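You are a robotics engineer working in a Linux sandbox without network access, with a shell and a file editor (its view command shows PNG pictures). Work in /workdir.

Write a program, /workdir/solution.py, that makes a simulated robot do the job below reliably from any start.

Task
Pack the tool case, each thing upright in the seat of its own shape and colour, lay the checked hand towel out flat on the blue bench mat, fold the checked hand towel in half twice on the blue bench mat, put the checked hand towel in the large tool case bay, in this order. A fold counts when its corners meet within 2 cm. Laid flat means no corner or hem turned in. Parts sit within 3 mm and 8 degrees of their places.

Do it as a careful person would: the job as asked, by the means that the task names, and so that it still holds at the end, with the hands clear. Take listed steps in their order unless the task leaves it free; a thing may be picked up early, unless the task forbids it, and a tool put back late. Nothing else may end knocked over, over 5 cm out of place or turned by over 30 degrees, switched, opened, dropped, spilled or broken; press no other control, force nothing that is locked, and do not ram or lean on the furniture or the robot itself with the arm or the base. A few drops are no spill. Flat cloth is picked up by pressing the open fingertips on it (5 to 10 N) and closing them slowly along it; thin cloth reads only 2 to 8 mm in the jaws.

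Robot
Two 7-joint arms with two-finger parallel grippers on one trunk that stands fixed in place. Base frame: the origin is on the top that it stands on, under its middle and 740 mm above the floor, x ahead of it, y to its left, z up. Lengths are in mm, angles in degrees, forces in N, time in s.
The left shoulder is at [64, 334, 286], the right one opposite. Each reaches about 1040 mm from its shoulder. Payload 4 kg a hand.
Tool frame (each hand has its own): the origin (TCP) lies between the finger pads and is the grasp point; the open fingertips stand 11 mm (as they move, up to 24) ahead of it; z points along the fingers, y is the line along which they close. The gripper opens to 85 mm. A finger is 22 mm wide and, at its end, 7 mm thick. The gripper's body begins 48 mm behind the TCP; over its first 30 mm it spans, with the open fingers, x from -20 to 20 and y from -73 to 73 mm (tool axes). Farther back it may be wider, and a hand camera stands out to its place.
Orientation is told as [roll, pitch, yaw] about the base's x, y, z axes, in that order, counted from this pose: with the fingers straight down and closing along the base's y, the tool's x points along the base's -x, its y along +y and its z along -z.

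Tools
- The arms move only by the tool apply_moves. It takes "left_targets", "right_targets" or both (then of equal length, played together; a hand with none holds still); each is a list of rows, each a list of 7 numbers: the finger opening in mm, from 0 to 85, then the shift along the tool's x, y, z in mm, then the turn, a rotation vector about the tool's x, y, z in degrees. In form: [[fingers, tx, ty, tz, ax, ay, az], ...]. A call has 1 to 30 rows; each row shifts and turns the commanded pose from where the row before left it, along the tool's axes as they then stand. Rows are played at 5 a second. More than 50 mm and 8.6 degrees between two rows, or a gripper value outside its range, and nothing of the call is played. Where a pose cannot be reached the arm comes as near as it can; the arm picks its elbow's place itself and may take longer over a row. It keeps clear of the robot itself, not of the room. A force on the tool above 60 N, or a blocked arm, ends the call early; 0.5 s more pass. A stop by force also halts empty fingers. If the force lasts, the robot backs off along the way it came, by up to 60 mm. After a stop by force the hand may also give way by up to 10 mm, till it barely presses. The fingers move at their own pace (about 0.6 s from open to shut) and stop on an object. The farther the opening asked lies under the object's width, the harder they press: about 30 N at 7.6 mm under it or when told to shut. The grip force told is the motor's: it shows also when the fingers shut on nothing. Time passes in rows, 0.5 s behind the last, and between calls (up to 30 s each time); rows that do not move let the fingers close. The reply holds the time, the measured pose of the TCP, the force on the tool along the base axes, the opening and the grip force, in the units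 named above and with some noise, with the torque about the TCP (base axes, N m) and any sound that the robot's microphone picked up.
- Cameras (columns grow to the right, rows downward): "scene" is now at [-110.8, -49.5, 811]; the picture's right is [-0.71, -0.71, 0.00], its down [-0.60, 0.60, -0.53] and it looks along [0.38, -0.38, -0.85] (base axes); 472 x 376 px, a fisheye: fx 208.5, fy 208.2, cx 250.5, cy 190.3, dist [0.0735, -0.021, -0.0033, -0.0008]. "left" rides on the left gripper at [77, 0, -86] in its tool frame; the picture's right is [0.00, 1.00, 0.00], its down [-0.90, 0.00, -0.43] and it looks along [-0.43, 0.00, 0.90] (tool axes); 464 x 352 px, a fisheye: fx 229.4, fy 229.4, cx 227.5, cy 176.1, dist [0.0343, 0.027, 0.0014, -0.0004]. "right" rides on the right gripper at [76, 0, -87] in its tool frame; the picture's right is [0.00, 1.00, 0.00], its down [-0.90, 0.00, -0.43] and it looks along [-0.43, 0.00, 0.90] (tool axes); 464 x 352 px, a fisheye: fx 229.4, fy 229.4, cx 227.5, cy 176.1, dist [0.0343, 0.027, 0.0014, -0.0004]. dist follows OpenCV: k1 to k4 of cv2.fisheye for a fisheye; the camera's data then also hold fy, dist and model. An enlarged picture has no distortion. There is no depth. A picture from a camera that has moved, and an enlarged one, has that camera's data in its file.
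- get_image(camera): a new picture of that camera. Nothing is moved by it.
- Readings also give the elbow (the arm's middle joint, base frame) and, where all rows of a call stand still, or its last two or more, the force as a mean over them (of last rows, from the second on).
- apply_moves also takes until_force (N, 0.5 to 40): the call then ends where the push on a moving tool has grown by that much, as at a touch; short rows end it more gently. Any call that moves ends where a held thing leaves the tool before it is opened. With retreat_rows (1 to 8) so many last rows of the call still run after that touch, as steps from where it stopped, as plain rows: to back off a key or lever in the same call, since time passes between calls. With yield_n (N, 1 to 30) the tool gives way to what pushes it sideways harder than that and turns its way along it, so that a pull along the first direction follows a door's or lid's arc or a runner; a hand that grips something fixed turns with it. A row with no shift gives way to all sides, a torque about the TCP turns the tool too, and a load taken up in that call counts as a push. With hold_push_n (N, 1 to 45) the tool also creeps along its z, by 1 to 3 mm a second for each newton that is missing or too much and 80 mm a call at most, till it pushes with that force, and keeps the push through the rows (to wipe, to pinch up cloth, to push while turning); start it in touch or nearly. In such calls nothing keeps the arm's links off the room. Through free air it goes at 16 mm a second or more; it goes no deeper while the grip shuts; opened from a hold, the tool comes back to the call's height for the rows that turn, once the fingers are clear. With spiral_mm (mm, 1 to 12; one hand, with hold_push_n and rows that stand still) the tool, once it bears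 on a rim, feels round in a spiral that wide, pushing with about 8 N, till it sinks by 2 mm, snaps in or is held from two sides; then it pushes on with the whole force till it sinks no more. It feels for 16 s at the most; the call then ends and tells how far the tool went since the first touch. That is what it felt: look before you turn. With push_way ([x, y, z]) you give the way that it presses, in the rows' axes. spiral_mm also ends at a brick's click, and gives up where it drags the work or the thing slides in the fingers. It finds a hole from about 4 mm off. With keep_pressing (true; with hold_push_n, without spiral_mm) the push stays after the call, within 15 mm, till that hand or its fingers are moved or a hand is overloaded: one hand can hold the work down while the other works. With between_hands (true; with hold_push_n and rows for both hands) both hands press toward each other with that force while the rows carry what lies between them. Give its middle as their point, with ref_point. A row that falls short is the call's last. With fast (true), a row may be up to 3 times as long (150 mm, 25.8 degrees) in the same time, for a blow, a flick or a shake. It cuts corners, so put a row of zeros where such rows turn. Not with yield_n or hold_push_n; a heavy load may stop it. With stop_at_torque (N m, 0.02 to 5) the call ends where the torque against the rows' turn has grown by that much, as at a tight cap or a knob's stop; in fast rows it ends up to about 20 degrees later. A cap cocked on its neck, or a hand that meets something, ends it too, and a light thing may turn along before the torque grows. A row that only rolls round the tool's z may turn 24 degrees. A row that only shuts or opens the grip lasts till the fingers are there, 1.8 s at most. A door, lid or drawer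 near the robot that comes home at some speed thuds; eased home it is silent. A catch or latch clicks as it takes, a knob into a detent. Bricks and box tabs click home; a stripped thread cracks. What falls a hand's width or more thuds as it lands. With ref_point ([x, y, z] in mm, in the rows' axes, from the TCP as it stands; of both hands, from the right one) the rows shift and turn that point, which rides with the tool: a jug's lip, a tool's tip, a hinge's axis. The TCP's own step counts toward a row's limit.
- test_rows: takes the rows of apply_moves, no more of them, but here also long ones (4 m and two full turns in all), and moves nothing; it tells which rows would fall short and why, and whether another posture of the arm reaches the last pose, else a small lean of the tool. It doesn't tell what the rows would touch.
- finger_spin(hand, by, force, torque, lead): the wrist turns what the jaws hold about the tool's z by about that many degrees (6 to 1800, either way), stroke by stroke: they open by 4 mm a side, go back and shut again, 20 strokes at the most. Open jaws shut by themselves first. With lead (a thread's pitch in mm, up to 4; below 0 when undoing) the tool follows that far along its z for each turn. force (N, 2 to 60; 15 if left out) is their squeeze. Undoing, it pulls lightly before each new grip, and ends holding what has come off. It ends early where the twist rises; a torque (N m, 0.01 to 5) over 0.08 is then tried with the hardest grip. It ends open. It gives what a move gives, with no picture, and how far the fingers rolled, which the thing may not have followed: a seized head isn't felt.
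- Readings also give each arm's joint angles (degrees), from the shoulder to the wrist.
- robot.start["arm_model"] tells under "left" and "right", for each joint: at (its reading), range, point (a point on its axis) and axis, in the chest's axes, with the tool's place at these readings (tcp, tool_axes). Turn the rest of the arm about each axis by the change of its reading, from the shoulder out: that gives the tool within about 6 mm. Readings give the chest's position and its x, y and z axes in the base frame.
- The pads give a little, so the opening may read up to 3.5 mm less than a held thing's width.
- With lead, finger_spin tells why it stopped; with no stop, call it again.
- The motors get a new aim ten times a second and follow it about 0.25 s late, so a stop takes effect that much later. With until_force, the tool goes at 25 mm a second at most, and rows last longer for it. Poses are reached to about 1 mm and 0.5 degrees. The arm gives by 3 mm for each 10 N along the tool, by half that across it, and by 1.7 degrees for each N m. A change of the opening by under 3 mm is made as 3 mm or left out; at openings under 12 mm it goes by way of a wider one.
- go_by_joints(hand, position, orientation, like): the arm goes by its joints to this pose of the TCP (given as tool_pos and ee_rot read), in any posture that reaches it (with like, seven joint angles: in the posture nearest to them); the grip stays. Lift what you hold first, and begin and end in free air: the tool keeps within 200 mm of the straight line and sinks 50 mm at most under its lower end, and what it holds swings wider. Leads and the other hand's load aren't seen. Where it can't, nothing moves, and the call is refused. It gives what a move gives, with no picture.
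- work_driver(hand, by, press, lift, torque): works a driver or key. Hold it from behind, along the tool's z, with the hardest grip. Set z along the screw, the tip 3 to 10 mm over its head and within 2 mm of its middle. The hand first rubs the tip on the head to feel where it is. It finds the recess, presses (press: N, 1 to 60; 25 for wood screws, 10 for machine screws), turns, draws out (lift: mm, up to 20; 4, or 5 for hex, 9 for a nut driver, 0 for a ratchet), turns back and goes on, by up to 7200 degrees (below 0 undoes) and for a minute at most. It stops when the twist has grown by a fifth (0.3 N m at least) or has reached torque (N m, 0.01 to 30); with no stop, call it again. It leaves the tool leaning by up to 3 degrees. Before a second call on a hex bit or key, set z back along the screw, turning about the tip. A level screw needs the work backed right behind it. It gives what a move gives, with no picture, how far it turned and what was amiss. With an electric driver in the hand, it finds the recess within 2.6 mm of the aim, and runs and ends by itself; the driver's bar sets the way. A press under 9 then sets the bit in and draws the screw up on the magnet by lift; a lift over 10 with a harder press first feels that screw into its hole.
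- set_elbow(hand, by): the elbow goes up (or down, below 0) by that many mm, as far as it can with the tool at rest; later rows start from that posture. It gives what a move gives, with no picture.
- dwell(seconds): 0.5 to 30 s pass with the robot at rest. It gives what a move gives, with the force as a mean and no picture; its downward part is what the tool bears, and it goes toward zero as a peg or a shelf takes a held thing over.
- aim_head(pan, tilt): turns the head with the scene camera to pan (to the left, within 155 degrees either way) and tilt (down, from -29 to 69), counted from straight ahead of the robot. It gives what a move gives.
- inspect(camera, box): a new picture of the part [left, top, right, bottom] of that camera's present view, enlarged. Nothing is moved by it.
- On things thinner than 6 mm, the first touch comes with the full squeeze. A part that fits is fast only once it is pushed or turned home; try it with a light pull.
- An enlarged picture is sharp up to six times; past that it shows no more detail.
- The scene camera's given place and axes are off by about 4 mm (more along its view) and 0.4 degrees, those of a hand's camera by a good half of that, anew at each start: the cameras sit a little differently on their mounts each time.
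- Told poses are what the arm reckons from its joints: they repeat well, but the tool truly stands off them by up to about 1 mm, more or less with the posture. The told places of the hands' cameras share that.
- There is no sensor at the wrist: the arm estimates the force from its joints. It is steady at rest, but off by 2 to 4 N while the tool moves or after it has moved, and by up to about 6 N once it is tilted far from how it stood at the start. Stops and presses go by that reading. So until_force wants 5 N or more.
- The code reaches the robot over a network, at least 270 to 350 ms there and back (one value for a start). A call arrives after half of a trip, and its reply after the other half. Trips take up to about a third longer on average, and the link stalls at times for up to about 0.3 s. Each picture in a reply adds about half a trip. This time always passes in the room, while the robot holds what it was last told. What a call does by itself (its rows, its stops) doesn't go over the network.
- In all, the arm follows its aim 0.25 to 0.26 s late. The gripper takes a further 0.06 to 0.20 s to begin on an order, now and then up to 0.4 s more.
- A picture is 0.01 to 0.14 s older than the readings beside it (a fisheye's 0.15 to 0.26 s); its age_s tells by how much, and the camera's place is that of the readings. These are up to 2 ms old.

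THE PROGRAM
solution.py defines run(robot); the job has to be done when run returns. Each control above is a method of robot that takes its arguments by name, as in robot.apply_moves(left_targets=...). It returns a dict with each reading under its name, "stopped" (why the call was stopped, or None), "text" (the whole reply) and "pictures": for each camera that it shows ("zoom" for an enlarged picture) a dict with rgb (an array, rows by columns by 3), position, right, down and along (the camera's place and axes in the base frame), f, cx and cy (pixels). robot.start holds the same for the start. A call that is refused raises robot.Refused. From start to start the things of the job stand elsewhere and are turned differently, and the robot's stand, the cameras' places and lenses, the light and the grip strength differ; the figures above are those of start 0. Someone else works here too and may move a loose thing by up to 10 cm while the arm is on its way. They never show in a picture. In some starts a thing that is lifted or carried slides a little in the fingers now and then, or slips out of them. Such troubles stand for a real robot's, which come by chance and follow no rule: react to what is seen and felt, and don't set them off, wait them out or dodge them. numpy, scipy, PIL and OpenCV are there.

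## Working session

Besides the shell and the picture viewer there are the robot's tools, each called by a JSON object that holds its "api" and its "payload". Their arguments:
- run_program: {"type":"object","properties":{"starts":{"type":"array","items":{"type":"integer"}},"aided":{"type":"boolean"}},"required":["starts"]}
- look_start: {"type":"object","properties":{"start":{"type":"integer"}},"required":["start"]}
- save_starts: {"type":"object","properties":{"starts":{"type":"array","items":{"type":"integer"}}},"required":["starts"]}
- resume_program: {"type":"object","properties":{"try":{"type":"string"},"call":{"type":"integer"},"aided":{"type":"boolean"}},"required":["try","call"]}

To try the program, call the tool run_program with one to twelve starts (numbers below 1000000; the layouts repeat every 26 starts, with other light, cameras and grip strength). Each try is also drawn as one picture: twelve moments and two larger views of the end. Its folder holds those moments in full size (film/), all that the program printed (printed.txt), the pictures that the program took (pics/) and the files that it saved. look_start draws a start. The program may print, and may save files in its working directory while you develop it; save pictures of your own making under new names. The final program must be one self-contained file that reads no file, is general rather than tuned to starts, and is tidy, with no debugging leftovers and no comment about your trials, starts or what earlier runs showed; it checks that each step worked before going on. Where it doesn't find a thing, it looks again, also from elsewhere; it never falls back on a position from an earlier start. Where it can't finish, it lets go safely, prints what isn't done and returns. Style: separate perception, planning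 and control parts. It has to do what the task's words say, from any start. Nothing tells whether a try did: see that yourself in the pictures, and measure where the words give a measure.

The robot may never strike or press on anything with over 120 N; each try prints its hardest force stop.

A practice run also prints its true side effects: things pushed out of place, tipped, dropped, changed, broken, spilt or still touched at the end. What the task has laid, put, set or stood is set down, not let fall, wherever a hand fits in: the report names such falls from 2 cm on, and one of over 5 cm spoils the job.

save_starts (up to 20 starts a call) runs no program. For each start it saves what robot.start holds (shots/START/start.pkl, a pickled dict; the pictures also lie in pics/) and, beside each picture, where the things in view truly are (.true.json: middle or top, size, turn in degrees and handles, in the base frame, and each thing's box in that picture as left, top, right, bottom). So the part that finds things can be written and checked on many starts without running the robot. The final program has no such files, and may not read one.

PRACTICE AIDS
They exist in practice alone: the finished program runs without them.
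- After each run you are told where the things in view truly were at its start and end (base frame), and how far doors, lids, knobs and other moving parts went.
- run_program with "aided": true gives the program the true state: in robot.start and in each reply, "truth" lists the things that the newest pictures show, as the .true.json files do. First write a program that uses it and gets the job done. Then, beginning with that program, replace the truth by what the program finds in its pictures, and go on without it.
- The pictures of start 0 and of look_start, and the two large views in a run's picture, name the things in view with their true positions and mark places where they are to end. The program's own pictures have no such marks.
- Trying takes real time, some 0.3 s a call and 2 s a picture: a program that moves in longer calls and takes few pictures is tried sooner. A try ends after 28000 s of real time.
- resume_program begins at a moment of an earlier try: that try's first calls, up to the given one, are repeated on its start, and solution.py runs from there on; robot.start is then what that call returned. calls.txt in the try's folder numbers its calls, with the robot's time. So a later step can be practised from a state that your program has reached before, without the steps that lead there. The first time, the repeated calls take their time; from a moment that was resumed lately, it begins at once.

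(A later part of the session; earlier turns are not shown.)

```bash
cd /workdir && cat src/d_towel_see.py src/f_towel_plan.py
```

```text
# =============================================================================
# Perception: the towel
# =============================================================================

TOWEL_LENGTH, TOWEL_WIDTH, STRIPE = 393.0, 271.0, 8.0
TOWEL_DIAGONAL = float(np.hypot(TOWEL_LENGTH, TOWEL_WIDTH))
ALONG, ACROSS = np.eye(2)


def redness(rgb):
    return np.log(rgb[..., 0] + 12) - np.log(rgb[..., 1] + 12)


def towel_mask(plan, mat):
    """The largest patch of red checks, with the pale stripes between and beside them."""
    rgb = plan.blur(plan.rgb, 0.6 * plan.step)
    red = plan.opened((hue_likeness(rgb, 0, 17, 0.4) > 0.5) & plan.seen, 3)
    near = cv2.dilate(red.astype(np.uint8), plan.disc(2 * STRIPE + 4)) > 0
    pink = redness(rgb) > max(redness(plan.view.bench).item(), 0.0) + 0.1
    on_mat = (mat.beyond(plan.grid) < -4) & (chroma(rgb)[..., 0] > -0.2)
    mask = plan.closed(red | plan.opened(near & (pink | on_mat) & plan.seen, 4), 1.6 * STRIPE)
    patches = plan.blobs(mask, 1500)
    return plan.filled(patches[0]) if patches else None


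def bisectors(corners):
    """The way inward from each corner of a polygon."""
    return unit(heading(sum(unit(heading(np.roll(corners, step, 0) - corners)) for step in (1, -1))))


@dataclass(eq=False)
class Tip:
    """A point of the towel's outline, the two sides that run from it, and how like hems they are."""
    at: np.ndarray
    sides: np.ndarray
    hems: np.ndarray

    @property
    def inward(self):
        return unit(heading(self.sides.sum(0)))

    @property
    def angle(self):
        return np.degrees(np.arccos(np.clip(self.sides[0] @ self.sides[1], -1, 1)))

    @property
    def sure(self):
        """0 to 1: how likely this is a corner of the towel and not of a fold."""
        square = ramp(abs(self.angle - 88), 35, 12)
        return float(max(self.hems.min() * (0.6 + 0.4 * square), 0.45 * self.hems.max() * ramp(self.angle, 100, 65)))


class Cloth:
    """The towel as it is seen from above."""

    def __init__(self, plan, mask):
        self.plan, self.mask = plan, mask
        ring = plan.blobs(mask, 0)[0]
        ring = ring if cv2.contourArea(ring.astype(np.float32), True) > 0 else ring[::-1]
        ring = gaussian_filter1d(ring, 1.5 / plan.step, axis=0, mode="wrap")
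        run = np.r_[0, np.cumsum(norm(np.diff(ring, axis=0)))]
        self.outline = np.stack([np.interp(np.arange(0, run[-1], 2.0), run, column) for column in ring.T], -1)
        self.middle = plan.grid[mask].mean(0)
        self.spread = area(self.outline) / (TOWEL_LENGTH * TOWEL_WIDTH)
        around = cv2.dilate(mask.astype(np.uint8), plan.disc(3 * plan.step)) > 0
        self.whole = plan.seen[around].all() and around[1:-1, 1:-1].sum() == around.sum()

    @staticmethod
    def find(view, middle, size, mat, z=8.0):
        plan = Plan(view, middle, size, z, float(np.clip(size / 500, 1.0, 3.0)))
        mask = towel_mask(plan, mat)
        return None if mask is None else Cloth(plan, mask)

    def covers(self, points):
        return self.plan.sample(self.mask, points) > 0.5

    def corners(self, way):
        """The corners of an outline with four straight sides, anticlockwise; the first side runs about this way."""
        middle, _, _, yaw = rectangle(self.outline)
        yaw = heading(way) + wrap(yaw - heading(way), 90)
        lines = []
        for quarter in range(4):
            x, y = turned(self.outline - middle, -yaw - 90 * quarter).T
            side = self.outline[(np.abs(x) < 0.85 * x.max()) & (y < 0.6 * y.min())]
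            lines.append(cv2.fitLine(side.astype(np.float32), cv2.DIST_L1, 0, 0.01, 0.01).reshape(2, 2))
        return np.array([point + way * np.linalg.solve(np.stack([way, -other_way], 1), other - point)[0]
                         for (way, point), (other_way, other) in zip(lines, np.roll(lines, 1, 0))], float)

    def depth_to_edge(self, near, inward):
        """How far inward of a point the outline is met; None where it isn't to be seen."""
        depths = np.arange(-50.0, 50.0, 0.5)
        lines = near + np.outer(depths, inward) + np.arange(-8, 9, 2)[:, None, None] * turned(inward, 90)
        on, seen = self.covers(lines), self.plan.sample(self.plan.seen, lines) > 0.5
        found = [depths[first] for first, row in zip(on.argmax(1), seen) if first > 8 and row[first - 8]]
        return np.median(found) if len(found) >= 5 else None

    def height_at(self, spot, radius, other):
        """How high the cloth lies round a spot, by matching its checks with those in another view."""
        plan = Plan(self.plan.view, spot, 40, self.plan.z, 1.0)
        eye, weight = plan.view.position, np.exp(-(norm(plan.grid - spot) / radius) ** 2 / 2)

        def misfit(z):
            points = eye + (at_height(plan.grid, plan.z) - eye) * (eye[2] - z) / (eye[2] - plan.z)
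            rgb = cv2.remap(other.rgb, other.pixels(points).astype(np.float32), None, cv2.INTER_LINEAR)
            return np.sum(weight * plan.blur(redness(rgb) - redness(plan.rgb), 1.0) ** 2)

        return min(np.arange(-6.0, 36.0), key=misfit)

    def curls(self, other):
        """How far the points of the corners stand up from the flat cloth."""
        corners, points, flats = self.corners(ALONG), [], []
        for corner, inward in zip(corners, bisectors(corners)):
            point = self.outline[np.argmin(self.outline @ inward + 1000 * (norm(self.outline - corner) > 40))]
            points.append(self.height_at(point + inward, 2.5, other))
            flats.append(self.height_at(point + 60 * inward, 9.0, other))
        return np.array(points) - np.median(flats)

    def layer_edge(self, outward):
        """How dark a line shows, in per cent, where an upper layer stays short of the end that lies this way."""
        plan = self.plan
        light = np.log(plan.blur(plan.rgb[..., 0], 0.5) + 12)
        depth = cv2.distanceTransform(self.mask.astype(np.uint8), cv2.DIST_L2, 5) * plan.step
        dips = np.minimum(plan.bridged(light, 7) - light, 0.25) * (depth > 4)
        near_end = plan.grid @ outward > (self.outline @ outward).max() - 80
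        spots = plan.grid[near_end & (depth > 8) & self.covers(plan.grid + 13 * outward)]
        lines = (np.outer(np.arange(-18, 19), turned(outward, turn)) for turn in range(80, 101, 5))
        return 100 * max(plan.sample(dips, spots[:, None] + line).mean(1).max() for line in lines)

    def turned_in(self, corner):
        """How far the outline stays short of a corner."""
        return norm(self.outline - corner).min()

    def long_sides(self, least_spread):
        """The ends of both long sides of a towel that is all but spread; the cloth lies to the left of each."""
        if self.spread < least_spread:
            return []
        corners = self.corners(unit(rectangle(self.outline)[3]))
        sides = np.stack([unit(heading(np.roll(corners, step, 0) - corners)) for step in (1, -1)], 1)
        tips = [Tip(corner, pair, np.ones(2)) for corner, pair in zip(corners, sides)]
        return [tips[:2], tips[2:]]

    def neatness(self, a, b):
        """Up to 3: how straight and full a long side is, and how square its corners are."""
        sure = sum(max((tip.sure for tip in self.tips if norm(tip.at - end.at) < 18), default=0.0) for end in (a, b))
        short = abs(norm(b.at - a.at) - TOWEL_LENGTH) / 20 + (self.turned_in(a.at) + self.turned_in(b.at)) / 15
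        return sure + self.hem_between(a.at, b.at, a.sides[1]) - short

    def side_lengths(self):
        """The near, right, far and left sides of an outline with four of them."""
        corners = self.corners(ALONG)
        return norm(np.roll(corners, -1, 0) - corners)

    def lies_flat(self, rounding):
        """Whether the outline is the towel's full rectangle. Arched corners stay short by less than rounding."""
        if self.spread < 0.95:
            return False
        short = [TOWEL_LENGTH, TOWEL_WIDTH] - self.side_lengths().reshape(2, 2)
        return bool(np.all(short < [13, 6])) and max(map(self.turned_in, self.corners(ALONG))) < rounding

    def lies_folded(self, length, over):
        """Whether the outline is a filled rectangle, half the towel wide; layers that are askew make it larger."""
        excess = self.side_lengths().reshape(2, 2) - [length, TOWEL_WIDTH / 2]
        return bool(np.all((excess > -12) & (excess < over))) and area(self.outline) > 0.93 * area(self.corners(ALONG))

    def lies_stowed(self, bay, slack):
        """Whether it lies within the bay's walls, folded in four, with no layer astray at its open end."""
        if bay.beyond(self.outline).max() > CASE_WALL + 1 or not 0.19 < self.spread < 0.30:
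            return False
        open_end, right, _, left = self.side_lengths()
        astray = self.layer_edge(-ACROSS) + 0.1 * max(0.0, open_end - TOWEL_WIDTH / 2)
        return max(right, left) < TOWEL_LENGTH / 2 + 10 + slack and astray < 8.3 + slack

    def lies_on(self, mat):
        return mat.beyond(self.outline).max() < 0

    @cached_property
    def stripes(self):
        """The slope of the pattern at each cell; none at the outline."""
        plan = self.plan
        smooth = plan.blur(redness(plan.rgb), 1.3)
        inner = cv2.erode(self.mask.astype(np.uint8), plan.disc(7))
        return np.dstack(np.gradient(smooth)[::-1]) * inner[..., None]

    def runs_with_stripes(self, points, way):
        """0 to 1: whether the stripes at these points run this way, as they do beside a hem."""
        slopes = self.plan.sample(self.stripes, points).reshape(-1, 2)
        weight, off = norm(slopes) ** 2, wrap(heading(slopes) - heading(way) - 90, 180)
        return float(ramp(weight @ np.exp(-(off / 14) ** 2) / (weight.sum() + 1e-6), 0.1, 0.3))

    def hem_between(self, start, end, inward):
        """How much of the way between two points the stripes run along it."""
        line = np.linspace(start, end, 120)
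        band = line + np.arange(4.0, 34.0, 2.0)[:, None, None] * inward
        return np.mean([self.runs_with_stripes(part, end - start) for part in np.split(band, 6, axis=1)])

    @cached_property
    def tips(self):
        ring, count = self.outline, len(self.outline)
        back, ahead = np.roll(ring, 13, 0) - ring, np.roll(ring, -13, 0) - ring
        angle = (heading(back) - heading(ahead)) % 360
        tips = []
        for index in np.flatnonzero((angle < 132) & (angle == minimum_filter1d(angle, 17, mode="wrap"))):
            sides, hems = [], []
            for sign in (-1, 1):
                side = ring[(index + sign * np.arange(3, 22)) % count]
                way = unit(heading(side[-7:].mean(0) - side[:7].mean(0)))
                inside = side + np.arange(4.0, 28.0, 1.5)[:, None, None] * turned(way, 90 * sign)
                sides.append(way)
                hems.append(self.runs_with_stripes(inside, way))
            tips.append(Tip(ring[index], np.array(sides), np.array(hems)))
        return tips


# =============================================================================
# Planning: where to pinch the towel, and how to lay it
# =============================================================================

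PINCH_OPENING, PINCH_DEPTH = 40.0, 15.5
FLAT_OFFSET = 14.0  # from the mat's middle, away from the right arm, so that the left one reaches the near hem


@dataclass(eq=False)
class Pinch:
    """A place to gather the cloth, the way that the gathered ridge runs, and the tip that it goes by."""
    at: np.ndarray
    ridge: float
    tip: Tip = None
    opening: float = PINCH_OPENING


@dataclass(eq=False)
class Hold:
    """One or two pinches to hang the towel from; body is the way in which it lies from them."""
    name: str
    pinches: list
    body: np.ndarray
    worth: float


PINCH_PLACES = ((20.0, PINCH_DEPTH), (26.0, 30.0), (40.0, PINCH_DEPTH), (45.0, 32.0))


def corner_pinch(cloth, tip, attempt):
    """A pinch beside a corner, or across it where it is folded to a narrow point."""
    if tip.angle < 62:
        return Pinch(tip.at + (25 + 12 * (attempt % 3)) * tip.inward, heading(tip.inward), tip)
    along = tip.sides[np.argmax(tip.hems)]
    return hem_pinch(cloth, tip, along, turned(along, 90) * np.sign(tip.inward @ turned(along, 90)), attempt)


def hem_pinch(cloth, tip, along, body, attempt, beyond=0.0):
    """A pinch on a hem near a tip: at first with the outer finger just off the cloth, then at other places."""
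    inset, depth = PINCH_PLACES[attempt % len(PINCH_PLACES)]
    depths = np.arange(-25.0, 30.0)
    line = tip.at + (inset + beyond) * along + np.outer(depths, body)
    on = cloth.covers(line)
    return Pinch(line[np.argmax(on) if on.any() else 25] + depth * body, heading(along), tip)


def holds(cloth, mat, missed=(), done=()):
    """The ways to pick the towel up that should open it further, the most promising first.

    missed lists the places at which pinches have come to nothing, done the names of the holds made so far.
    A hold that has been made lately is worth less. Laying the towel over on its other face opens a tucked hem.
    """
    def misses(*tips):
        return sum(norm(tip.at - place) < 30 for tip in tips for place in missed)

    def lately(word):
        return sum(word in name for name in done[-6:])

    def repeats(word):
        return next((count for count, name in enumerate(reversed(done)) if word not in name), len(done))

    found = []
    for a, b in cloth.long_sides(0.80):
        way, turned_in = unit(heading(b.at - a.at)), [cloth.turned_in(tip.at) for tip in (a, b)]
        pinches = [hem_pinch(cloth, tip, sign * way, turned(way, 90), misses(tip), 1.4 * max(0.0, missing - 8))
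                   for tip, sign, missing in zip((a, b), (1, -1), turned_in)]
        worth = cloth.neatness(a, b) - misses(a, b) - 0.35 * sum("side" in name for name in done[-9:])
        if way[0] > 0:
            found.append(Hold("near side", pinches, turned(way, 90), worth + 4.5 - 1.5 * lately("near side")))
        else:
            found.append(Hold("far side", pinches, turned(way, 90),
                              worth + 6 - 2.5 * repeats("far side") - 1.5 * max(0, repeats("far") - 1)))
            found.append(Hold("side, over", pinches, turned(way, -90), worth + 4.8 - 1.5 * lately("side, over")))
    for a, b in permutations(cloth.tips, 2):
        gap, way = norm(b.at - a.at), unit(heading(b.at - a.at))
        side = np.argmax(a.sides @ way)
        body = turned(way, 90) * np.sign(a.sides[1 - side] @ turned(way, 90))
        if -65 < gap - TOWEL_LENGTH < 18 and a.sides[side] @ way > 0.85 and cloth.spread < 0.88:
            pinches = [hem_pinch(cloth, tip, sign * way, body, misses(tip) + lately("hem") // 3)
                       for tip, sign in ((a, 1), (b, -1))]
            on_top = ramp(cloth.hem_between(a.at, b.at, body), 0.4, 0.92)
            worth = 4 * on_top + 0.5 * a.sure + 0.2 * b.sure + 0.4 * ramp(b.angle, 118, 95) - abs(gap - 385) / 100
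            edge = "near" if body[1] > 0 else "far"
            worth -= misses(a, b) + 0.4 * repeats("hem") + 0.3 * lately("hem") + 1.8 * repeats(edge)
            found.append(Hold(edge + " hem", pinches, body, worth))
        if gap > TOWEL_LENGTH + 15 and way[0] > 0:
            pinches = [corner_pinch(cloth, tip, misses(tip) + lately("diagonal") // 2) for tip in (a, b)]
            worth = 1.5 + ramp(gap, TOWEL_LENGTH, TOWEL_DIAGONAL) + (a.sure + b.sure) / 4
            worth -= 0.5 * misses(a, b) + 0.3 * (repeats("diagonal") + lately("diagonal"))
            found.append(Hold("diagonal", pinches, turned(way, -90), worth))
    for tip in cloth.tips:
        worth = tip.sure + norm(tip.at - cloth.middle) / 500 + 0.2 * ramp(tip.angle, 120, 70) - 0.3 * misses(tip)
        held_last = repeats("corner") and tip.at[0] < cloth.outline[:, 0].min() + 40
        pinch = corner_pinch(cloth, tip, misses(tip) + repeats("corner") // 2)
        found.append(Hold("corner", [pinch], tip.inward, worth - 0.6 * held_last))
    found += [Hold("heap", [Pinch(cloth.middle, ridge, opening=60.0)], ALONG, -1.0) for ridge in (0, 90)]
    return sorted(found, key=lambda hold: -hold.worth)


def peelings(cloth, loose):
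    """Holds on the top layer alone of a towel that is folded amiss; loose tells the ways to its free corners."""
    corners = [cloth.outline[np.argmax(cloth.outline @ way)] for way in loose]
    body = -unit(heading(np.sum(loose, 0)))
    return [Hold("peel", [Pinch(corner - inset * np.array(way), 0.0) for corner, way in zip(corners, loose)], body, 9.0)
            for inset in (28.0, 45.0)]


@dataclass(eq=False)
class Laying:
    """Hanging cloth is let down along a slope, so that it trails flat behind the hands.

    drag is how far its free end is drawn along, brush how far it is first brushed along on a gentler
    slope, lead how far the wrists then lean ahead, and low how high the fingertips stay at the end.
    """
    trailing: np.ndarray
    hang: float
    drag: float
    brush: float = 0.0
    lead: float = 0.0
    low: float = 4.0
    clear: float = 25.0

    def path(self, start, end):
        """Three poses up from a pinch, till the cloth hangs free, and five down to the end."""
        def before_end(distance, height, lead=0.0):
            point = end.tips()
            return Pose.by_tips(point[:2] + distance * self.trailing, point[2] + height, end.psi,
                                end.lean + lead * self.trailing)

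        start, touch = start.but(grip=0), self.hang + self.drag
        top = before_end(touch + 20, self.hang + self.clear)
        return [start.shifted(z=20), start.but(at=(start.at + top.at) / 2).but(z=0.85 * top.at[2] - 20), top,
                before_end(touch + 20, self.hang + 0.4 * self.clear), before_end(touch, self.hang),
                before_end(touch - self.brush, self.hang - self.brush / 4, self.lead / 2),
                before_end(18, 16 + self.low, self.lead), before_end(0, self.low, self.lead)]


def spreading(hold, mat):
    """Where a hold's pinches are set down, and how.

    Beside the right arm there is no room to begin, so what trails toward it ends beyond the mat.
    """
    if len(hold.pinches) == 1:
        return [mat.outward([-230, 32])], Laying(unit(12.0), TOWEL_DIAGONAL, 90.0)
    span = hold.pinches[1].at - hold.pinches[0].at
    if hold.name == "diagonal":
        row, laying = 258, Laying(-ACROSS, 238.0, 25.0)
    elif hold.body @ turned(span, 90) > 0:
        row, laying = FLAT_OFFSET - TOWEL_WIDTH / 2 + 24, Laying(ACROSS, TOWEL_WIDTH - 14, 68.0, low=10.0)
    else:
        row, laying = 285, Laying(-ACROSS, TOWEL_WIDTH - 14, 35.0, low=10.0)
    return [mat.outward([side * norm(span) / 2, row]) for side in (-1, 1)], laying


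def sliding(cloth, mat):
    """Where the hands press beside the near hem, and where to, to draw a spread towel onto the mat; or None."""
    for a, b in cloth.long_sides(0.84):
        yaw, slides = heading(b.at - a.at), {}
        for hand, tip, side in zip(HANDS, (a, b), (-1, 1)):
            inset = np.array([-side * 36.0, 20.0])
            corner = [side * norm(b.at - a.at) / 2, FLAT_OFFSET - TOWEL_WIDTH / 2]
            slides[hand] = (tip.at + turned(inset, yaw), mat.outward(corner + inset))
        draw = min((start - end)[1] for start, end in slides.values())
        if abs(yaw) < 20 and draw > 30 and max(cloth.turned_in(tip.at) for tip in (a, b)) < 14:
            return slides
    return None


def uncurling(corners, index):
    """The hand and its pose for bending a near corner down, with one fingertip on its point; and the way inward.

    Beside the right arm, the left hand turns its camera away and leans.
    """
    hand, turn, lean = (("left", -20, 12.0), ("right", 0, 0.0))[index]
    inward = turned(bisectors(corners)[index], turn)
    psi = heading(inward) + (90 if hand == "right" else -90)
    pose = Pose.by_tips(corners[index] + 26 * inward, MAT.height + 2 + lean / 6, psi, lean * unit(psi), 44.0)
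    return hand, pose, inward


@dataclass(eq=False)
class EdgeHold:
    """A place on an edge of the cloth, and how a hand stands to it: the fingers' middle is depth inside."""
    edge: np.ndarray
    inward: np.ndarray
    depth: float
    psi: float
    opening: float
    lean: np.ndarray = (0.0, 0.0)

    def pose(self):
        dip = 11 * np.sin(np.radians(norm(np.array(self.lean))))
        middle = self.edge + self.depth * self.inward
        return Pose.by_tips(middle, MAT.height + 2 + dip, self.psi, self.lean, self.opening)


def first_fold(cloth):
    """The towel is lifted by the middles of its short edges, so that its halves hang side by side."""
    corners = cloth.corners(ALONG)
    left, right = (corners[ends].mean(0) for ends in ([0, 3], [1, 2]))
    way = unit(heading(right - left))
    return {"left": EdgeHold(left, way, 10.0, heading(way) + 180, PINCH_OPENING),
            "right": EdgeHold(right, -way, 12.0, heading(way) + 180, PINCH_OPENING)}


def first_laying(holds, mat):
    """The strip is laid with its fold on the far side."""
    half = norm(holds["right"].pose().at - holds["left"].pose().at) / 2
    ends = {hand: Pose.by_tips(mat.outward([side * half, 118]), MAT.height, 180.0)
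            for hand, side in zip(HANDS, (-1, 1))}
    return ends, Laying(-ACROSS, (TOWEL_WIDTH - PINCH_OPENING) / 2, 60.0, 65.0, 30.0, 8.0)


def second_fold(cloth):
    """The strip is lifted by the middle of its hems; spine_hold tells the left hand's place."""
    corners = cloth.corners(ALONG)
    way = unit(heading(corners[1] - corners[0] + corners[2] - corners[3]))
    inward, middle = turned(way, 90), corners.mean(0)
    edge = middle + inward * ((corners[:2].mean(0) - middle) @ inward)
    return EdgeHold(edge, inward, 15.0, heading(way) + 270, PINCH_OPENING)


def spine_hold(hems):
    """The hold across the strip from its hems. The left wrist leans away, to leave the right hand room."""
    return replace(hems, depth=TOWEL_WIDTH / 2 - 14, lean=-30 * hems.inward)


def second_laying(apart, mat):
    """The packet is laid with its closed end toward the left arm."""
    left = mat.outward([-175, 130])
    ends = {"left": Pose.by_tips(left, MAT.height + 5, 270.0, -30 * ACROSS),
            "right": Pose.by_tips(left - apart * ACROSS, MAT.height, 270.0)}
    return ends, Laying(ALONG, (TOWEL_LENGTH - PINCH_OPENING) / 2, 55.0, 60.0, 30.0, 9.0, 28.0)


PACKET_INSET = 56.0  # from the corner of the folded towel to the hold that stows it


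def packet_hold(cloth):
    """A deep hold on the closed end of the folded towel, with the outer finger just off it."""
    corners = cloth.corners(ALONG)
    inward = unit(heading(corners[1] - corners[0]))
    edge = corners[0] + PACKET_INSET * turned(inward, 90)
    return EdgeHold(edge, inward, 31.0, heading(inward) + 270, 72.0, 4 * inward)


def into_bay(start, inward, case):
    """The way up and round, and the way in: trailing over the bench and the wall keeps the packet's corners out."""
    along = unit(wrap(case.body.yaw, 180))
    way, hang, back = turned(along, 90), 160.0, 30.0
    middle = case.bay().at - (TOWEL_WIDTH / 4 - PACKET_INSET) * along

    def at_bay(distance, z, lean):
        return Pose.by_tips(middle + distance * way, z, heading(along) + 180, lean * way)

    def lifted(distance, z):
        return Pose.by_tips(start.tips()[:2] + distance * inward, z, start.psi)

    return ([lifted(0, 25), lifted(50, 0.75 * hang), lifted(140, hang + 50),
             at_bay(-230, hang + 70, back / 2).shifted(*(-80 * along)), at_bay(-335, hang + 50, back)],
            [at_bay(-335, 115, back), at_bay(-240, 85, back), at_bay(-110, 72, back), at_bay(-30, 55, back),
             at_bay(25, 32, back / 2), at_bay(42, CASE_FLOOR + 12, 0)])
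```

```bash
cd /workdir && cat dev/build.sh dev/ed.py; ls; ls -d */ | head; ls runs 2>/dev/null | tail -30; cat dev/ul2.py
```

```text
#!/bin/bash
# build.sh [tail file]: dev build; build.sh final: clean build
cd /workdir
if [ "$1" = final ]; then cat src/*.py > solution.py; else cat src/*.py dev/harness.py dev/towel_trace.py $1 > solution.py; fi
python3 -m py_compile solution.py
def sub(f,a,b):
    f='/workdir/src/'+f if '/' not in f else f
    s=open(f).read(); assert s.count(a)==1,(f,a,s.count(a)); open(f,'w').write(s.replace(a,b))
def between(f,a,b,new):
    f='/workdir/src/'+f if '/' not in f else f
    s=open(f).read(); assert s.count(a)==1,(f,a,s.count(a)); i=s.index(a); j=s.index(b,i+1) if b else len(s); open(f,'w').write(s[:i]+new+s[j:])
__pycache__
dev
old_src_095
old_src_103
old_src_105
old_src_111
old_src_116
old_src_118
old_src_121
old_src_122
old_src_124
pics
runs
shots
solution.py
src
start0
view
__pycache__/
dev/
old_src_095/
old_src_103/
old_src_105/
old_src_111/
old_src_116/
old_src_118/
old_src_121/
old_src_122/
122_start209
122_start211
122_start23
122_start3
122_start5
122_start8
123_start301
123_start302
123_start303
123_start304
123_start305
123_start306
123_start307
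123_start308
123_start309
123_start310
123_start311
123_start312
124_start313
124_start314
124_start315
124_start316
124_start317
124_start318
124_start319
124_start320
124_start321
124_start322
124_start323
124_start324
from ul import *
# route of an unaided run
bay=Placed(Kind('b',172,240,0,0,0),np.array([765.,15.6]))
for s in sys.argv[2:]:
    o=[];last=-9
    for n,v in looks(f'{sys.argv[1]}_start{s}',230):
        c=Cloth.find(v,(470,110),760,mat)
        if c is None or c.spread<.1: c=Cloth.find(v,(765,15),400,mat)
        if c is None: continue
        if n-last<6: last=n; continue
        last=n
        try: q=c.corners(ALONG)
        except Exception: o.append('.'); continue
        sd=norm(np.roll(q,-1,0)-q).round().astype(int).tolist(); J=lambda x:str(x).replace(' ','')
        if c.spread>.95 and c.lies_on(mat): o.append(f" F@{n}{J([round(c.turned_in(x)) for x in q])}")
        elif .44<c.spread<.56 and c.lies_folded(393,25): o.append(f" S{J(sd)}")
        elif c.spread<.32 and area(c.outline)>.85*area(q) and max(sd)<260:
            inbay=c.middle[0]>650; c=Cloth.find(v,c.middle,400,mat)
            o.append(f" {'B' if inbay else 'P'}@{n}{J(sd)}e{100*c.layer_edge(-ACROSS if inbay else ALONG):.0f}")
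        else: o.append('.')
    print(s,''.join(o),'\n')
```

```bash
cd /workdir && cat dev/z8.py; cat runs/124_start316/printed.txt | head -30; sed -n 1,177p src/e_plan.py
```

```text
from ul import *
T={'solder reel':(631,-739),'signal finder':(705,-576),'flux tin':(664.5,-705),'aerial splitter':(659.5,-614.5),'fuse carton':(757.5,-619.5),'tape roll':(705,-661),'meter battery':(624.5,-646.5),'power adaptor':(589,-684)}
S_={k:Placed(k,(np.r_[T[k.name],0]@B)[:2],90. if k.name=='fuse carton' else 0.,CASE_FLOOR) for k in KINDS}
case=Case(Placed(CASE,np.array([840.,15.6])),S_)
s0=pickle.load(open('/workdir/shots/0/start.pkl','rb'))
class R: start=s0
A=Arms(R); A.set_frame(-45.); reach=A.reach['right']
for k in KINDS:
    things=[s for o,s in S_.items() if o is not k]+case.walls(); part=Placed(k,np.array([545.,44.]),0.,3.)
    ways=grips(part,things,reach); t=transfers(ways,S_[k],things,reach,True); r=transfers(ways,Placed(k,np.array([445.,44.]),0.,3.),things,reach,False)
    print(k.name,S_[k].at,len(t),[(round(x.cost,1),x.grip.width,round(clearance(x.pose().but(grip=x.grip.width+6),things),1)) for x in t[:3]],round(r[0].cost+3,1))
aerial splitter: no grip is in reach
aerial splitter: the fingers did not close on it as they should
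aerial splitter: it is not to be seen
aerial splitter: it is not to be seen
aerial splitter: it is not to be seen
aerial splitter: it is not to be seen
Not done: the aerial splitter is not packed.


# =============================================================================
# Planning: reach, room for the fingers, and grips on the parts
# =============================================================================

class Reach:
    """A quick guess of what an arm reaches, from its shoulder, its links and its wrist."""

    def __init__(self, model, chest_position, chest_axes):
        points = np.array(model["point"], float)
        self.shoulder = chest_position + chest_axes @ np.r_[points[0, :2], points[1, 2]]
        self.hand_length = norm(np.array(model["tcp"]) - points[5])
        upper, fore = norm(points[3] - points[1]), norm(points[5] - points[3])
        self.longest = upper + fore
        self.shortest = np.sqrt(upper ** 2 + fore ** 2 + 2 * upper * fore * unit(model["range"][3][1])[0])

    def wrist(self, pose):
        return pose.backed(self.hand_length).at - self.shoulder

    def spare(self, pose):
        """How far the wrist stays from the nearest and farthest that it can be."""
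        distance = norm(self.wrist(pose))
        return min(distance - self.shortest, self.longest - distance)

    def winding(self, pose):
        """The last joint's angle, about; it stops short of half a turn either way."""
        return pose.psi - 180 - heading(self.wrist(pose))

    def unwound(self, pose):
        return pose.but(psi=pose.psi - 360 * np.round(self.winding(pose) / 360))

    def eased(self, pose, spare=25.0):
        """The pose with as little more lean as brings it well into reach."""
        outward = unit(heading(pose.at[:2] - self.shoulder[:2]))
        far = norm(self.wrist(pose)) > (self.shortest + self.longest) / 2
        for lean in np.arange(0.0, 50.0, 2.0):
            eased = pose.but(lean=pose.lean + outward * (lean if far else -lean))
            if self.spare(eased) >= spare:
                break
        return eased


@lru_cache(maxsize=64)
def hand_solids(opening):
    """Points round each pad, each finger's links, the gripper's body and the camera, in the tool's axes."""
    def finger(side, rises):
        return np.array([(x * (11 if rise < 35 else 20), side * (opening / 2 + out), tip_reach(opening) - rise)
                         for rise in rises for x in (-1, 0, 1) for out in (0, np.interp(rise, (15, 48), (7.5, 31)))])

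    def across(*places):
        return np.array([(x, y, z) for x, z in places for y in (-35, 0, 35)], float)

    return ([finger(side, rises) for side in (-1, 1) for rises in ((0, 8, 15), (15, 23, 31, 40, 48, 62))]
            + [across((-20, -48), (20, -48), (-38, -80), (38, -80)), across((60, -70), (92, -80))])


def clearance(pose, things):
    """The least gap between the hand, with the space between its fingertips, and upright things or the bench."""
    jaws = at_height(np.outer(np.linspace(-0.5, 0.5, 20), [0, pose.grip]), tip_reach(pose.grip))
    local = np.vstack([*hand_solids(pose.grip), jaws])
    points = pose.at + local @ pose.axes().T
    least = points[local[:, 2] < -20, 2].min() - MAT.height - 5
    for thing in things:
        beside, above = thing.beyond(points[:, :2]), points[:, 2] - thing.foot - thing.kind.height
        least = min(least, np.maximum(beside, above).min())
    return least


@dataclass(eq=False)
class Grip:
    """A way to take a part: the hand's pose at it, open, and the part's width between the fingers."""
    part: Placed
    pose: Pose
    width: float
    cost: float = 0.0

    def holding(self):
        return self.pose.but(grip=self.width - 10.0)

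    def at(self, place, turn):
        """The holding pose that stands the part on a place, turned by that much."""
        return self.holding().carried(at_height(self.part.at, self.part.foot),
                                      at_height(place.at, place.foot), turn)

    def moved_to(self, part):
        turn = 0.0 if part.kind.round else wrap(part.yaw - self.part.yaw, 180)
        return replace(self, part=part, pose=self.at(part, turn).but(grip=self.pose.grip))


@dataclass(eq=False)
class Transfer:
    """A grip, and the place and turn with which the part is set down."""
    grip: Grip
    place: Placed
    turn: float
    cost: float
    seated: bool

    def pose(self):
        return self.grip.at(self.place, self.turn)


def tight(gap, wanted):
    return max(0.0, wanted - gap) / wanted


def arm_cost(reach, pose):
    """What speaks against a pose; infinite where the arm would not get there."""
    spare, winding = min(reach.spare(pose), reach.spare(pose.shifted(z=50))), abs(reach.winding(pose))
    if spare < 5 or winding > 168:
        return np.inf
    return 3 * tight(spare, 35) ** 2 + 2 * ramp(winding, 120, 168) + winding / 400


def grips(part, things, reach):
    """Ways to take a part with the pads flat on its sides, the best first."""
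    kind = part.kind
    if kind.round:
        sides = [(psi, kind.width) for psi in np.arange(0.0, 360.0, 15.0)]
    else:
        sides = [(part.yaw + quarter * 90, kind.length if quarter % 2 else kind.width) for quarter in range(4)]
    found = []
    for psi, width in sides:
        if width > 70:
            continue
        tip_height = np.clip(kind.body - 10, 8.5, 11.5)
        for lean in (0, -10, 10, -20, 20, -32, 32, -45, -55):
            upright = Pose(np.zeros(3), psi, lean * unit(psi))
            fingers, dip = upright.axes()[:, 2], 11 * abs(unit(lean)[1])
            tip = at_height(part.at + 8 * fingers[:2], part.foot + tip_height + dip * (1 - ramp(abs(lean), 0, 150)))
            pose = reach.unwound(upright.but(at=tip - tip_reach(width) * fingers))
            cost = arm_cost(reach, pose) + (lean / 30) ** 2 + 0.3 * (width > kind.width)
            if cost == np.inf:
                continue
            for play in (7.0, 5.0, 3.5):
                pose = pose.but(grip=min(85.0, width + 2 * play))
                gap = clearance(pose, things)
                if gap >= play:
                    break
            if gap >= 1.0:
                found.append(Grip(part, pose, width, cost + 5 * tight(min(gap, play), 6) ** 2))
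    return sorted(found, key=lambda grip: grip.cost)


def transfers(ways, place, things, reach, seated):
    """Ways to stand a part on a place with one of these grips, the best first."""
    found = []
    for grip in ways[:24]:
        part = grip.part
        turns = np.arange(-180.0, 181.0, 15.0) if part.kind.round else \
            wrap(place.yaw - part.yaw, 180) + np.array([-180.0, 0.0, 180.0])
        rated = [(arm_cost(reach, grip.at(place, turn)) + abs(turn) / 300, turn) for turn in turns]
        for cost, turn in sorted(pair for pair in rated if pair[0] < np.inf)[:8]:
            gap = clearance(grip.at(place, turn).but(grip=grip.width + 6), things)
            if gap >= 1.0:
                found.append(Transfer(grip, place, turn, grip.cost + cost + 4 * tight(gap, 6) ** 2, seated))
    return sorted(found, key=lambda transfer: transfer.cost)


def carry_path(transfer, things):
    """From the lift to a hover from which the camera looks straight down on the place, past the part."""
    grip, part, place = transfer.grip, transfer.grip.part, transfer.place
    ahead = unit(transfer.pose().psi) * (part.kind.length / 2 + 36)
    shares = np.linspace(0, 1, 3 + int(abs(transfer.turn) / 25))
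    line = part.at + np.outer(np.linspace(0, 1, 30), place.at + ahead - part.at)
    below = [thing.foot + thing.kind.height for thing in things
             if thing.beyond(line).min() < part.kind.length / 2 + 40]
    height = max(below + [MAT.height + 10]) + 9
    return [grip.at(Placed(part.kind, part.at + share * (place.at + ahead - part.at), foot=height),
                    share * transfer.turn) for share in shares]


def over(start, end, height=100.0):
    """A path that keeps the fingers above the things on the bench."""
    path = [start.but(z=height)] if start.at[2] < height - 25 else []
    return path + ([end.but(z=height), end] if end.at[2] < height - 25 else [end])
```

```bash
cd /workdir && cat src/g_control.py; cat dev/ul.py; ls runs/124_start316 runs/124_start316/pics | head -20; wc -l runs/124_*/calls.txt runs/123_*/calls.txt
```

```text
# =============================================================================
# Control: arms and cameras
# =============================================================================

class Trouble(Exception):
    """A step didn't work out."""


class Arms:
    """Moves the hands to poses in the bench frame, and takes their cameras' pictures."""

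    def __init__(self, robot):
        self.robot, self.state = robot, robot.start
        self.grip = {hand: 85.0 for hand in HANDS}
        self.camera_error = {hand: np.zeros(6) for hand in HANDS}
        self.cameras = {}
        self.set_frame(0.0)

    def set_frame(self, yaw):
        self.frame = about_z(yaw)
        start = self.robot.start
        chest = (np.array(start["chest position"]) @ self.frame, self.frame.T @ np.array(start["chest axes"]).T)
        self.reach = {hand: Reach(start["arm_model"][hand], *chest) for hand in HANDS}
        self.psi = {}

    def pose(self, hand):
        """The hand's measured pose, with the opening that it was last told."""
        turn = Rotation.from_euler("xyz", self.state[hand + "_ee_rot"], degrees=True).as_matrix()
        pose = Pose.by_axes(np.array(self.state[hand + "_tool_pos"]) @ self.frame,
                            self.frame.T @ turn @ FINGERS_DOWN, self.grip[hand])
        if hand not in self.psi:
            return self.reach[hand].unwound(pose)
        return pose.but(psi=self.psi[hand] + wrap(pose.psi - self.psi[hand]))

    def width(self, hand):
        return self.state[hand + "_gripper_width"]

    def holds(self, hand):
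        return self.state[hand + "_gripper_force"] > 5 and self.width(hand) > self.grip[hand] + 3

    def _steps(self, paths, step, turn):
        """Waypoints cut into rows that both hands play together, each list led by the present pose."""
        lines = {hand: [self.pose(hand).vector()] for hand in paths}
        for targets in zip(*paths.values()):
            changes = {hand: target.vector() - lines[hand][-1] for hand, target in zip(paths, targets)}
            count = max(max(norm(c[:3]) / step, (abs(c[3]) + norm(c[4:6])) / turn) for c in changes.values())
            count = max(1, int(np.ceil(count - 0.03)))
            for hand, change in changes.items():
                lines[hand] += list(lines[hand][-1] + np.outer(np.arange(1, count + 1) / count, change))
        return {hand: [Pose.of(vector) for vector in line] for hand, line in lines.items()}

    @staticmethod
    def _rows(poses):
        rows = []
        for before, after in zip(poses, poses[1:]):
            axes = before.axes()
            turn = Rotation.from_matrix(axes.T @ after.axes()).as_rotvec(degrees=True)
            rows.append([float(x) for x in (np.clip(after.grip, 0, 85), *((after.at - before.at) @ axes), *turn)])
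        return rows

    def move(self, paths, step=45.0, **options):
        """Play each hand's list of poses; False if the move was stopped on the way."""
        lines = self._steps(paths, step, 8.0)
        count = len(next(iter(lines.values()))) - 1
        for first in range(0, count, 30):
            chunk = {hand: line[first:first + 31] for hand, line in lines.items()}
            try:
                self.state = self.robot.apply_moves(
                    **{hand + "_targets": self._rows(poses) for hand, poses in chunk.items()}, **options)
            except self.robot.Refused as refusal:
                raise Trouble(f"a move was refused: {refusal}")
            for hand, poses in chunk.items():
                self.grip[hand], self.psi[hand] = poses[-1].grip, poses[len(poses) // 2].psi
            if self.state["stopped"]:
                return False
        return True

    def go(self, paths, step=45.0):
        """A move through free air."""
        if not self.move(paths, step):
            raise Trouble(f"a move was stopped: {self.state['stopped']}")

    def rest(self):
        self.state = self.robot.dwell(seconds=0.5)

    def settle(self, hand, pose):
        """Go to a pose, and once more if the hand comes to rest beside it."""
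        for _ in range(3):
            self.go({hand: [pose]}, 25.0)
            now = self.pose(hand)
            if norm((now.at - pose.at)[:2]) < 0.8 and abs(now.psi - pose.psi) < 1:
                break

    def let_go(self, hand):
        """Open the fingers a little and draw them back; what they still hold is first brought down."""
        if self.holds(hand):
            self.move({hand: [self.pose(hand).but(z=15)]}, 4.0, until_force=7)
        opened = self.pose(hand).but(grip=min(85.0, self.width(hand) + 8))
        back = opened.backed(20)
        self.move({hand: [opened] + over(back, back.but(z=max(opened.at[2], 110)))}, 25.0)
        self.move({hand: [self.pose(hand).but(grip=85)]})

    def take_posture(self, hand, joints):
        with suppress(self.robot.Refused):
            self.state = self.robot.go_by_joints(hand=hand, position=self.state[hand + "_tool_pos"],
                                                 orientation=self.state[hand + "_ee_rot"], like=joints)

    def raise_elbow(self, hand):
        """Undo what long ways leave behind: a wrist that has flipped over, and the elbow's sideways drift."""
        joints, pose = self.state[hand + "_joint angles"], self.pose(hand)
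        if abs(joints[4]) > 90 and joints[5] < 0:
            self.move({hand: [pose.but(z=max(pose.at[2], 260))]})
            joints = self.state[hand + "_joint angles"]
            self.take_posture(hand, [*joints[:4], wrap(joints[4] + 180), -joints[5], wrap(joints[6] + 180)])
            del self.psi[hand]
            self.move({hand: [self.reach[hand].unwound(pose)]})
        if abs(self.state[hand + "_joint angles"][2]) > 25:
            with suppress(self.robot.Refused):
                self.state = self.robot.set_elbow(hand=hand, by=150)

    def tuck_left_elbow(self):
        """Swing the left elbow toward the middle, away from the wall that it drifts to."""
        joints = list(self.state["left_joint angles"])
        if joints[2] < 14:
            joints[2] += 2.6 * (20 - joints[2])
            self.take_posture("left", joints)

    def can(self, paths):
        lines = self._steps(paths, 400.0, 45.0)
        try:
            reply = self.robot.test_rows(**{hand + "_targets": self._rows(line) for hand, line in lines.items()})
        except self.robot.Refused:
            return False
        return "fall short" not in reply["text"]

    def _view(self, picture, camera):
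        axes = self.frame.T @ np.array([picture["right"], picture["down"], picture["along"]], float).T
        if camera not in HANDS:
            return View(picture, np.array(picture["position"]) @ self.frame, axes)
        pose = self.pose(camera)
        solids = [pose.at + solid @ pose.axes().T for solid in hand_solids(round(self.width(camera)))[:5]]
        view = View(picture, pose.at + pose.axes() @ HAND_CAMERA, axes, solids)
        return view.corrected(self.camera_error[camera])

    def wide_view(self, camera):
        self.rest()
        view = self._view(self.robot.get_image(camera=camera)["pictures"][camera], camera)
        if camera in HANDS:
            self.cameras[camera] = (view.picture, self.pose(camera).axes().T @ view.axes)
        return view

    def camera_at(self, hand, pose):
        """The hand's camera as it would stand at a pose."""
        if hand not in self.cameras:
            self.wide_view(hand)
        picture, axes = self.cameras[hand]
        return View(picture, pose.at + pose.axes() @ HAND_CAMERA, pose.axes() @ axes)

    def close_view(self, hand, middle, radius, z=0.0):
        """An enlarged picture of a circle on the bench."""
        camera = self.camera_at(hand, self.pose(hand))
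        size = np.array(camera.picture["rgb"].shape[1::-1])
        pixels = np.clip(camera.pixels(at_height(middle + radius * unit(np.arange(0, 360, 30)), z)), 0, size)
        side = np.clip(np.ptp(pixels, axis=0).max(), 60, 320)
        corner = np.clip((pixels.min(0) + pixels.max(0) - side) / 2, 0, size - side)
        box = [int(x) for x in (*corner, *(corner + side))]
        self.rest()
        return self._view(self.robot.inspect(camera=hand, box=box)["pictures"]["zoom"], hand)
from lib import *
import os
from PIL import Image
mat=Placed(MAT,np.array([425.,44.5]))
def pics(run):
    o=[]
    for f in glob.glob(f'/workdir/runs/{run}/pics/*_zoom.json'):
        j=json.load(open(f)); o.append((int(os.path.basename(f).split('_')[0]),f,j))
    return sorted(o,key=lambda x:x[0])
def view(f,j):
    return V(dict(j,rgb=np.array(Image.open(f[:-4]+'png').convert('RGB'))))
def looks(run,lo=0,hi=1e9):
    for n,f,j in pics(run):
        if lo<=n<=hi and j['position'][2]>400: yield n,view(f,j)
if __name__=='__main__':
    run,lo,hi,cols,size=sys.argv[1],*map(int,sys.argv[2:6]); ims=[]
    for n,v in looks(run,lo,hi):
        p=Plan(v,(470,110),(760,600),8,760/size); im=u8(p.rgb*p.seen[...,None])[::-1].copy()
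        c=Cloth.find(v,(470,110),760,mat); s=''
        if c is not None and c.spread>.8:
            q=c.corners(ALONG); s=f"{c.spread:.2f}"; print(n,s,norm(np.roll(q,-1,0)-q).round().astype(int).tolist(),[round(c.turned_in(x)) for x in q],q[0].round().astype(int).tolist(),round(mat.beyond(c.outline).max()))
        cv2.putText(im,f'{n} {s}',(2,14),0,.5,(255,255,0),1); ims.append(im)
    while len(ims)%cols: ims.append(ims[0]*0)
    cv2.imwrite('/workdir/view/a.png',np.vstack([np.hstack(ims[i:i+cols]) for i in range(0,len(ims),cols)]))
runs/124_start316:
calls.txt
film
film.png
pics
printed.txt
solution.py

runs/124_start316/pics:
000_left.json
000_left.png
000_right.json
000_right.png
000_scene.json
000_scene.png
002_scene.json
002_scene.png
009_right.json
009_right.png
011_zoom.json
  1509 runs/124_start313/calls.txt
   450 runs/124_start314/calls.txt
   380 runs/124_start315/calls.txt
  2488 runs/124_start316/calls.txt
   570 runs/124_start317/calls.txt
   760 runs/124_start318/calls.txt
   691 runs/124_start319/calls.txt
   458 runs/124_start320/calls.txt
   363 runs/124_start321/calls.txt
   387 runs/124_start322/calls.txt
   433 runs/124_start323/calls.txt
  1253 runs/124_start324/calls.txt
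   412 runs/123_start301/calls.txt
  2729 runs/123_start302/calls.txt
   550 runs/123_start303/calls.txt
   431 runs/123_start304/calls.txt
   752 runs/123_start305/calls.txt
  2339 runs/123_start306/calls.txt
  1338 runs/123_start307/calls.txt
   903 runs/123_start308/calls.txt
   404 runs/123_start309/calls.txt
   609 runs/123_start310/calls.txt
   708 runs/123_start311/calls.txt
   438 runs/123_start312/calls.txt
 21355 total
```

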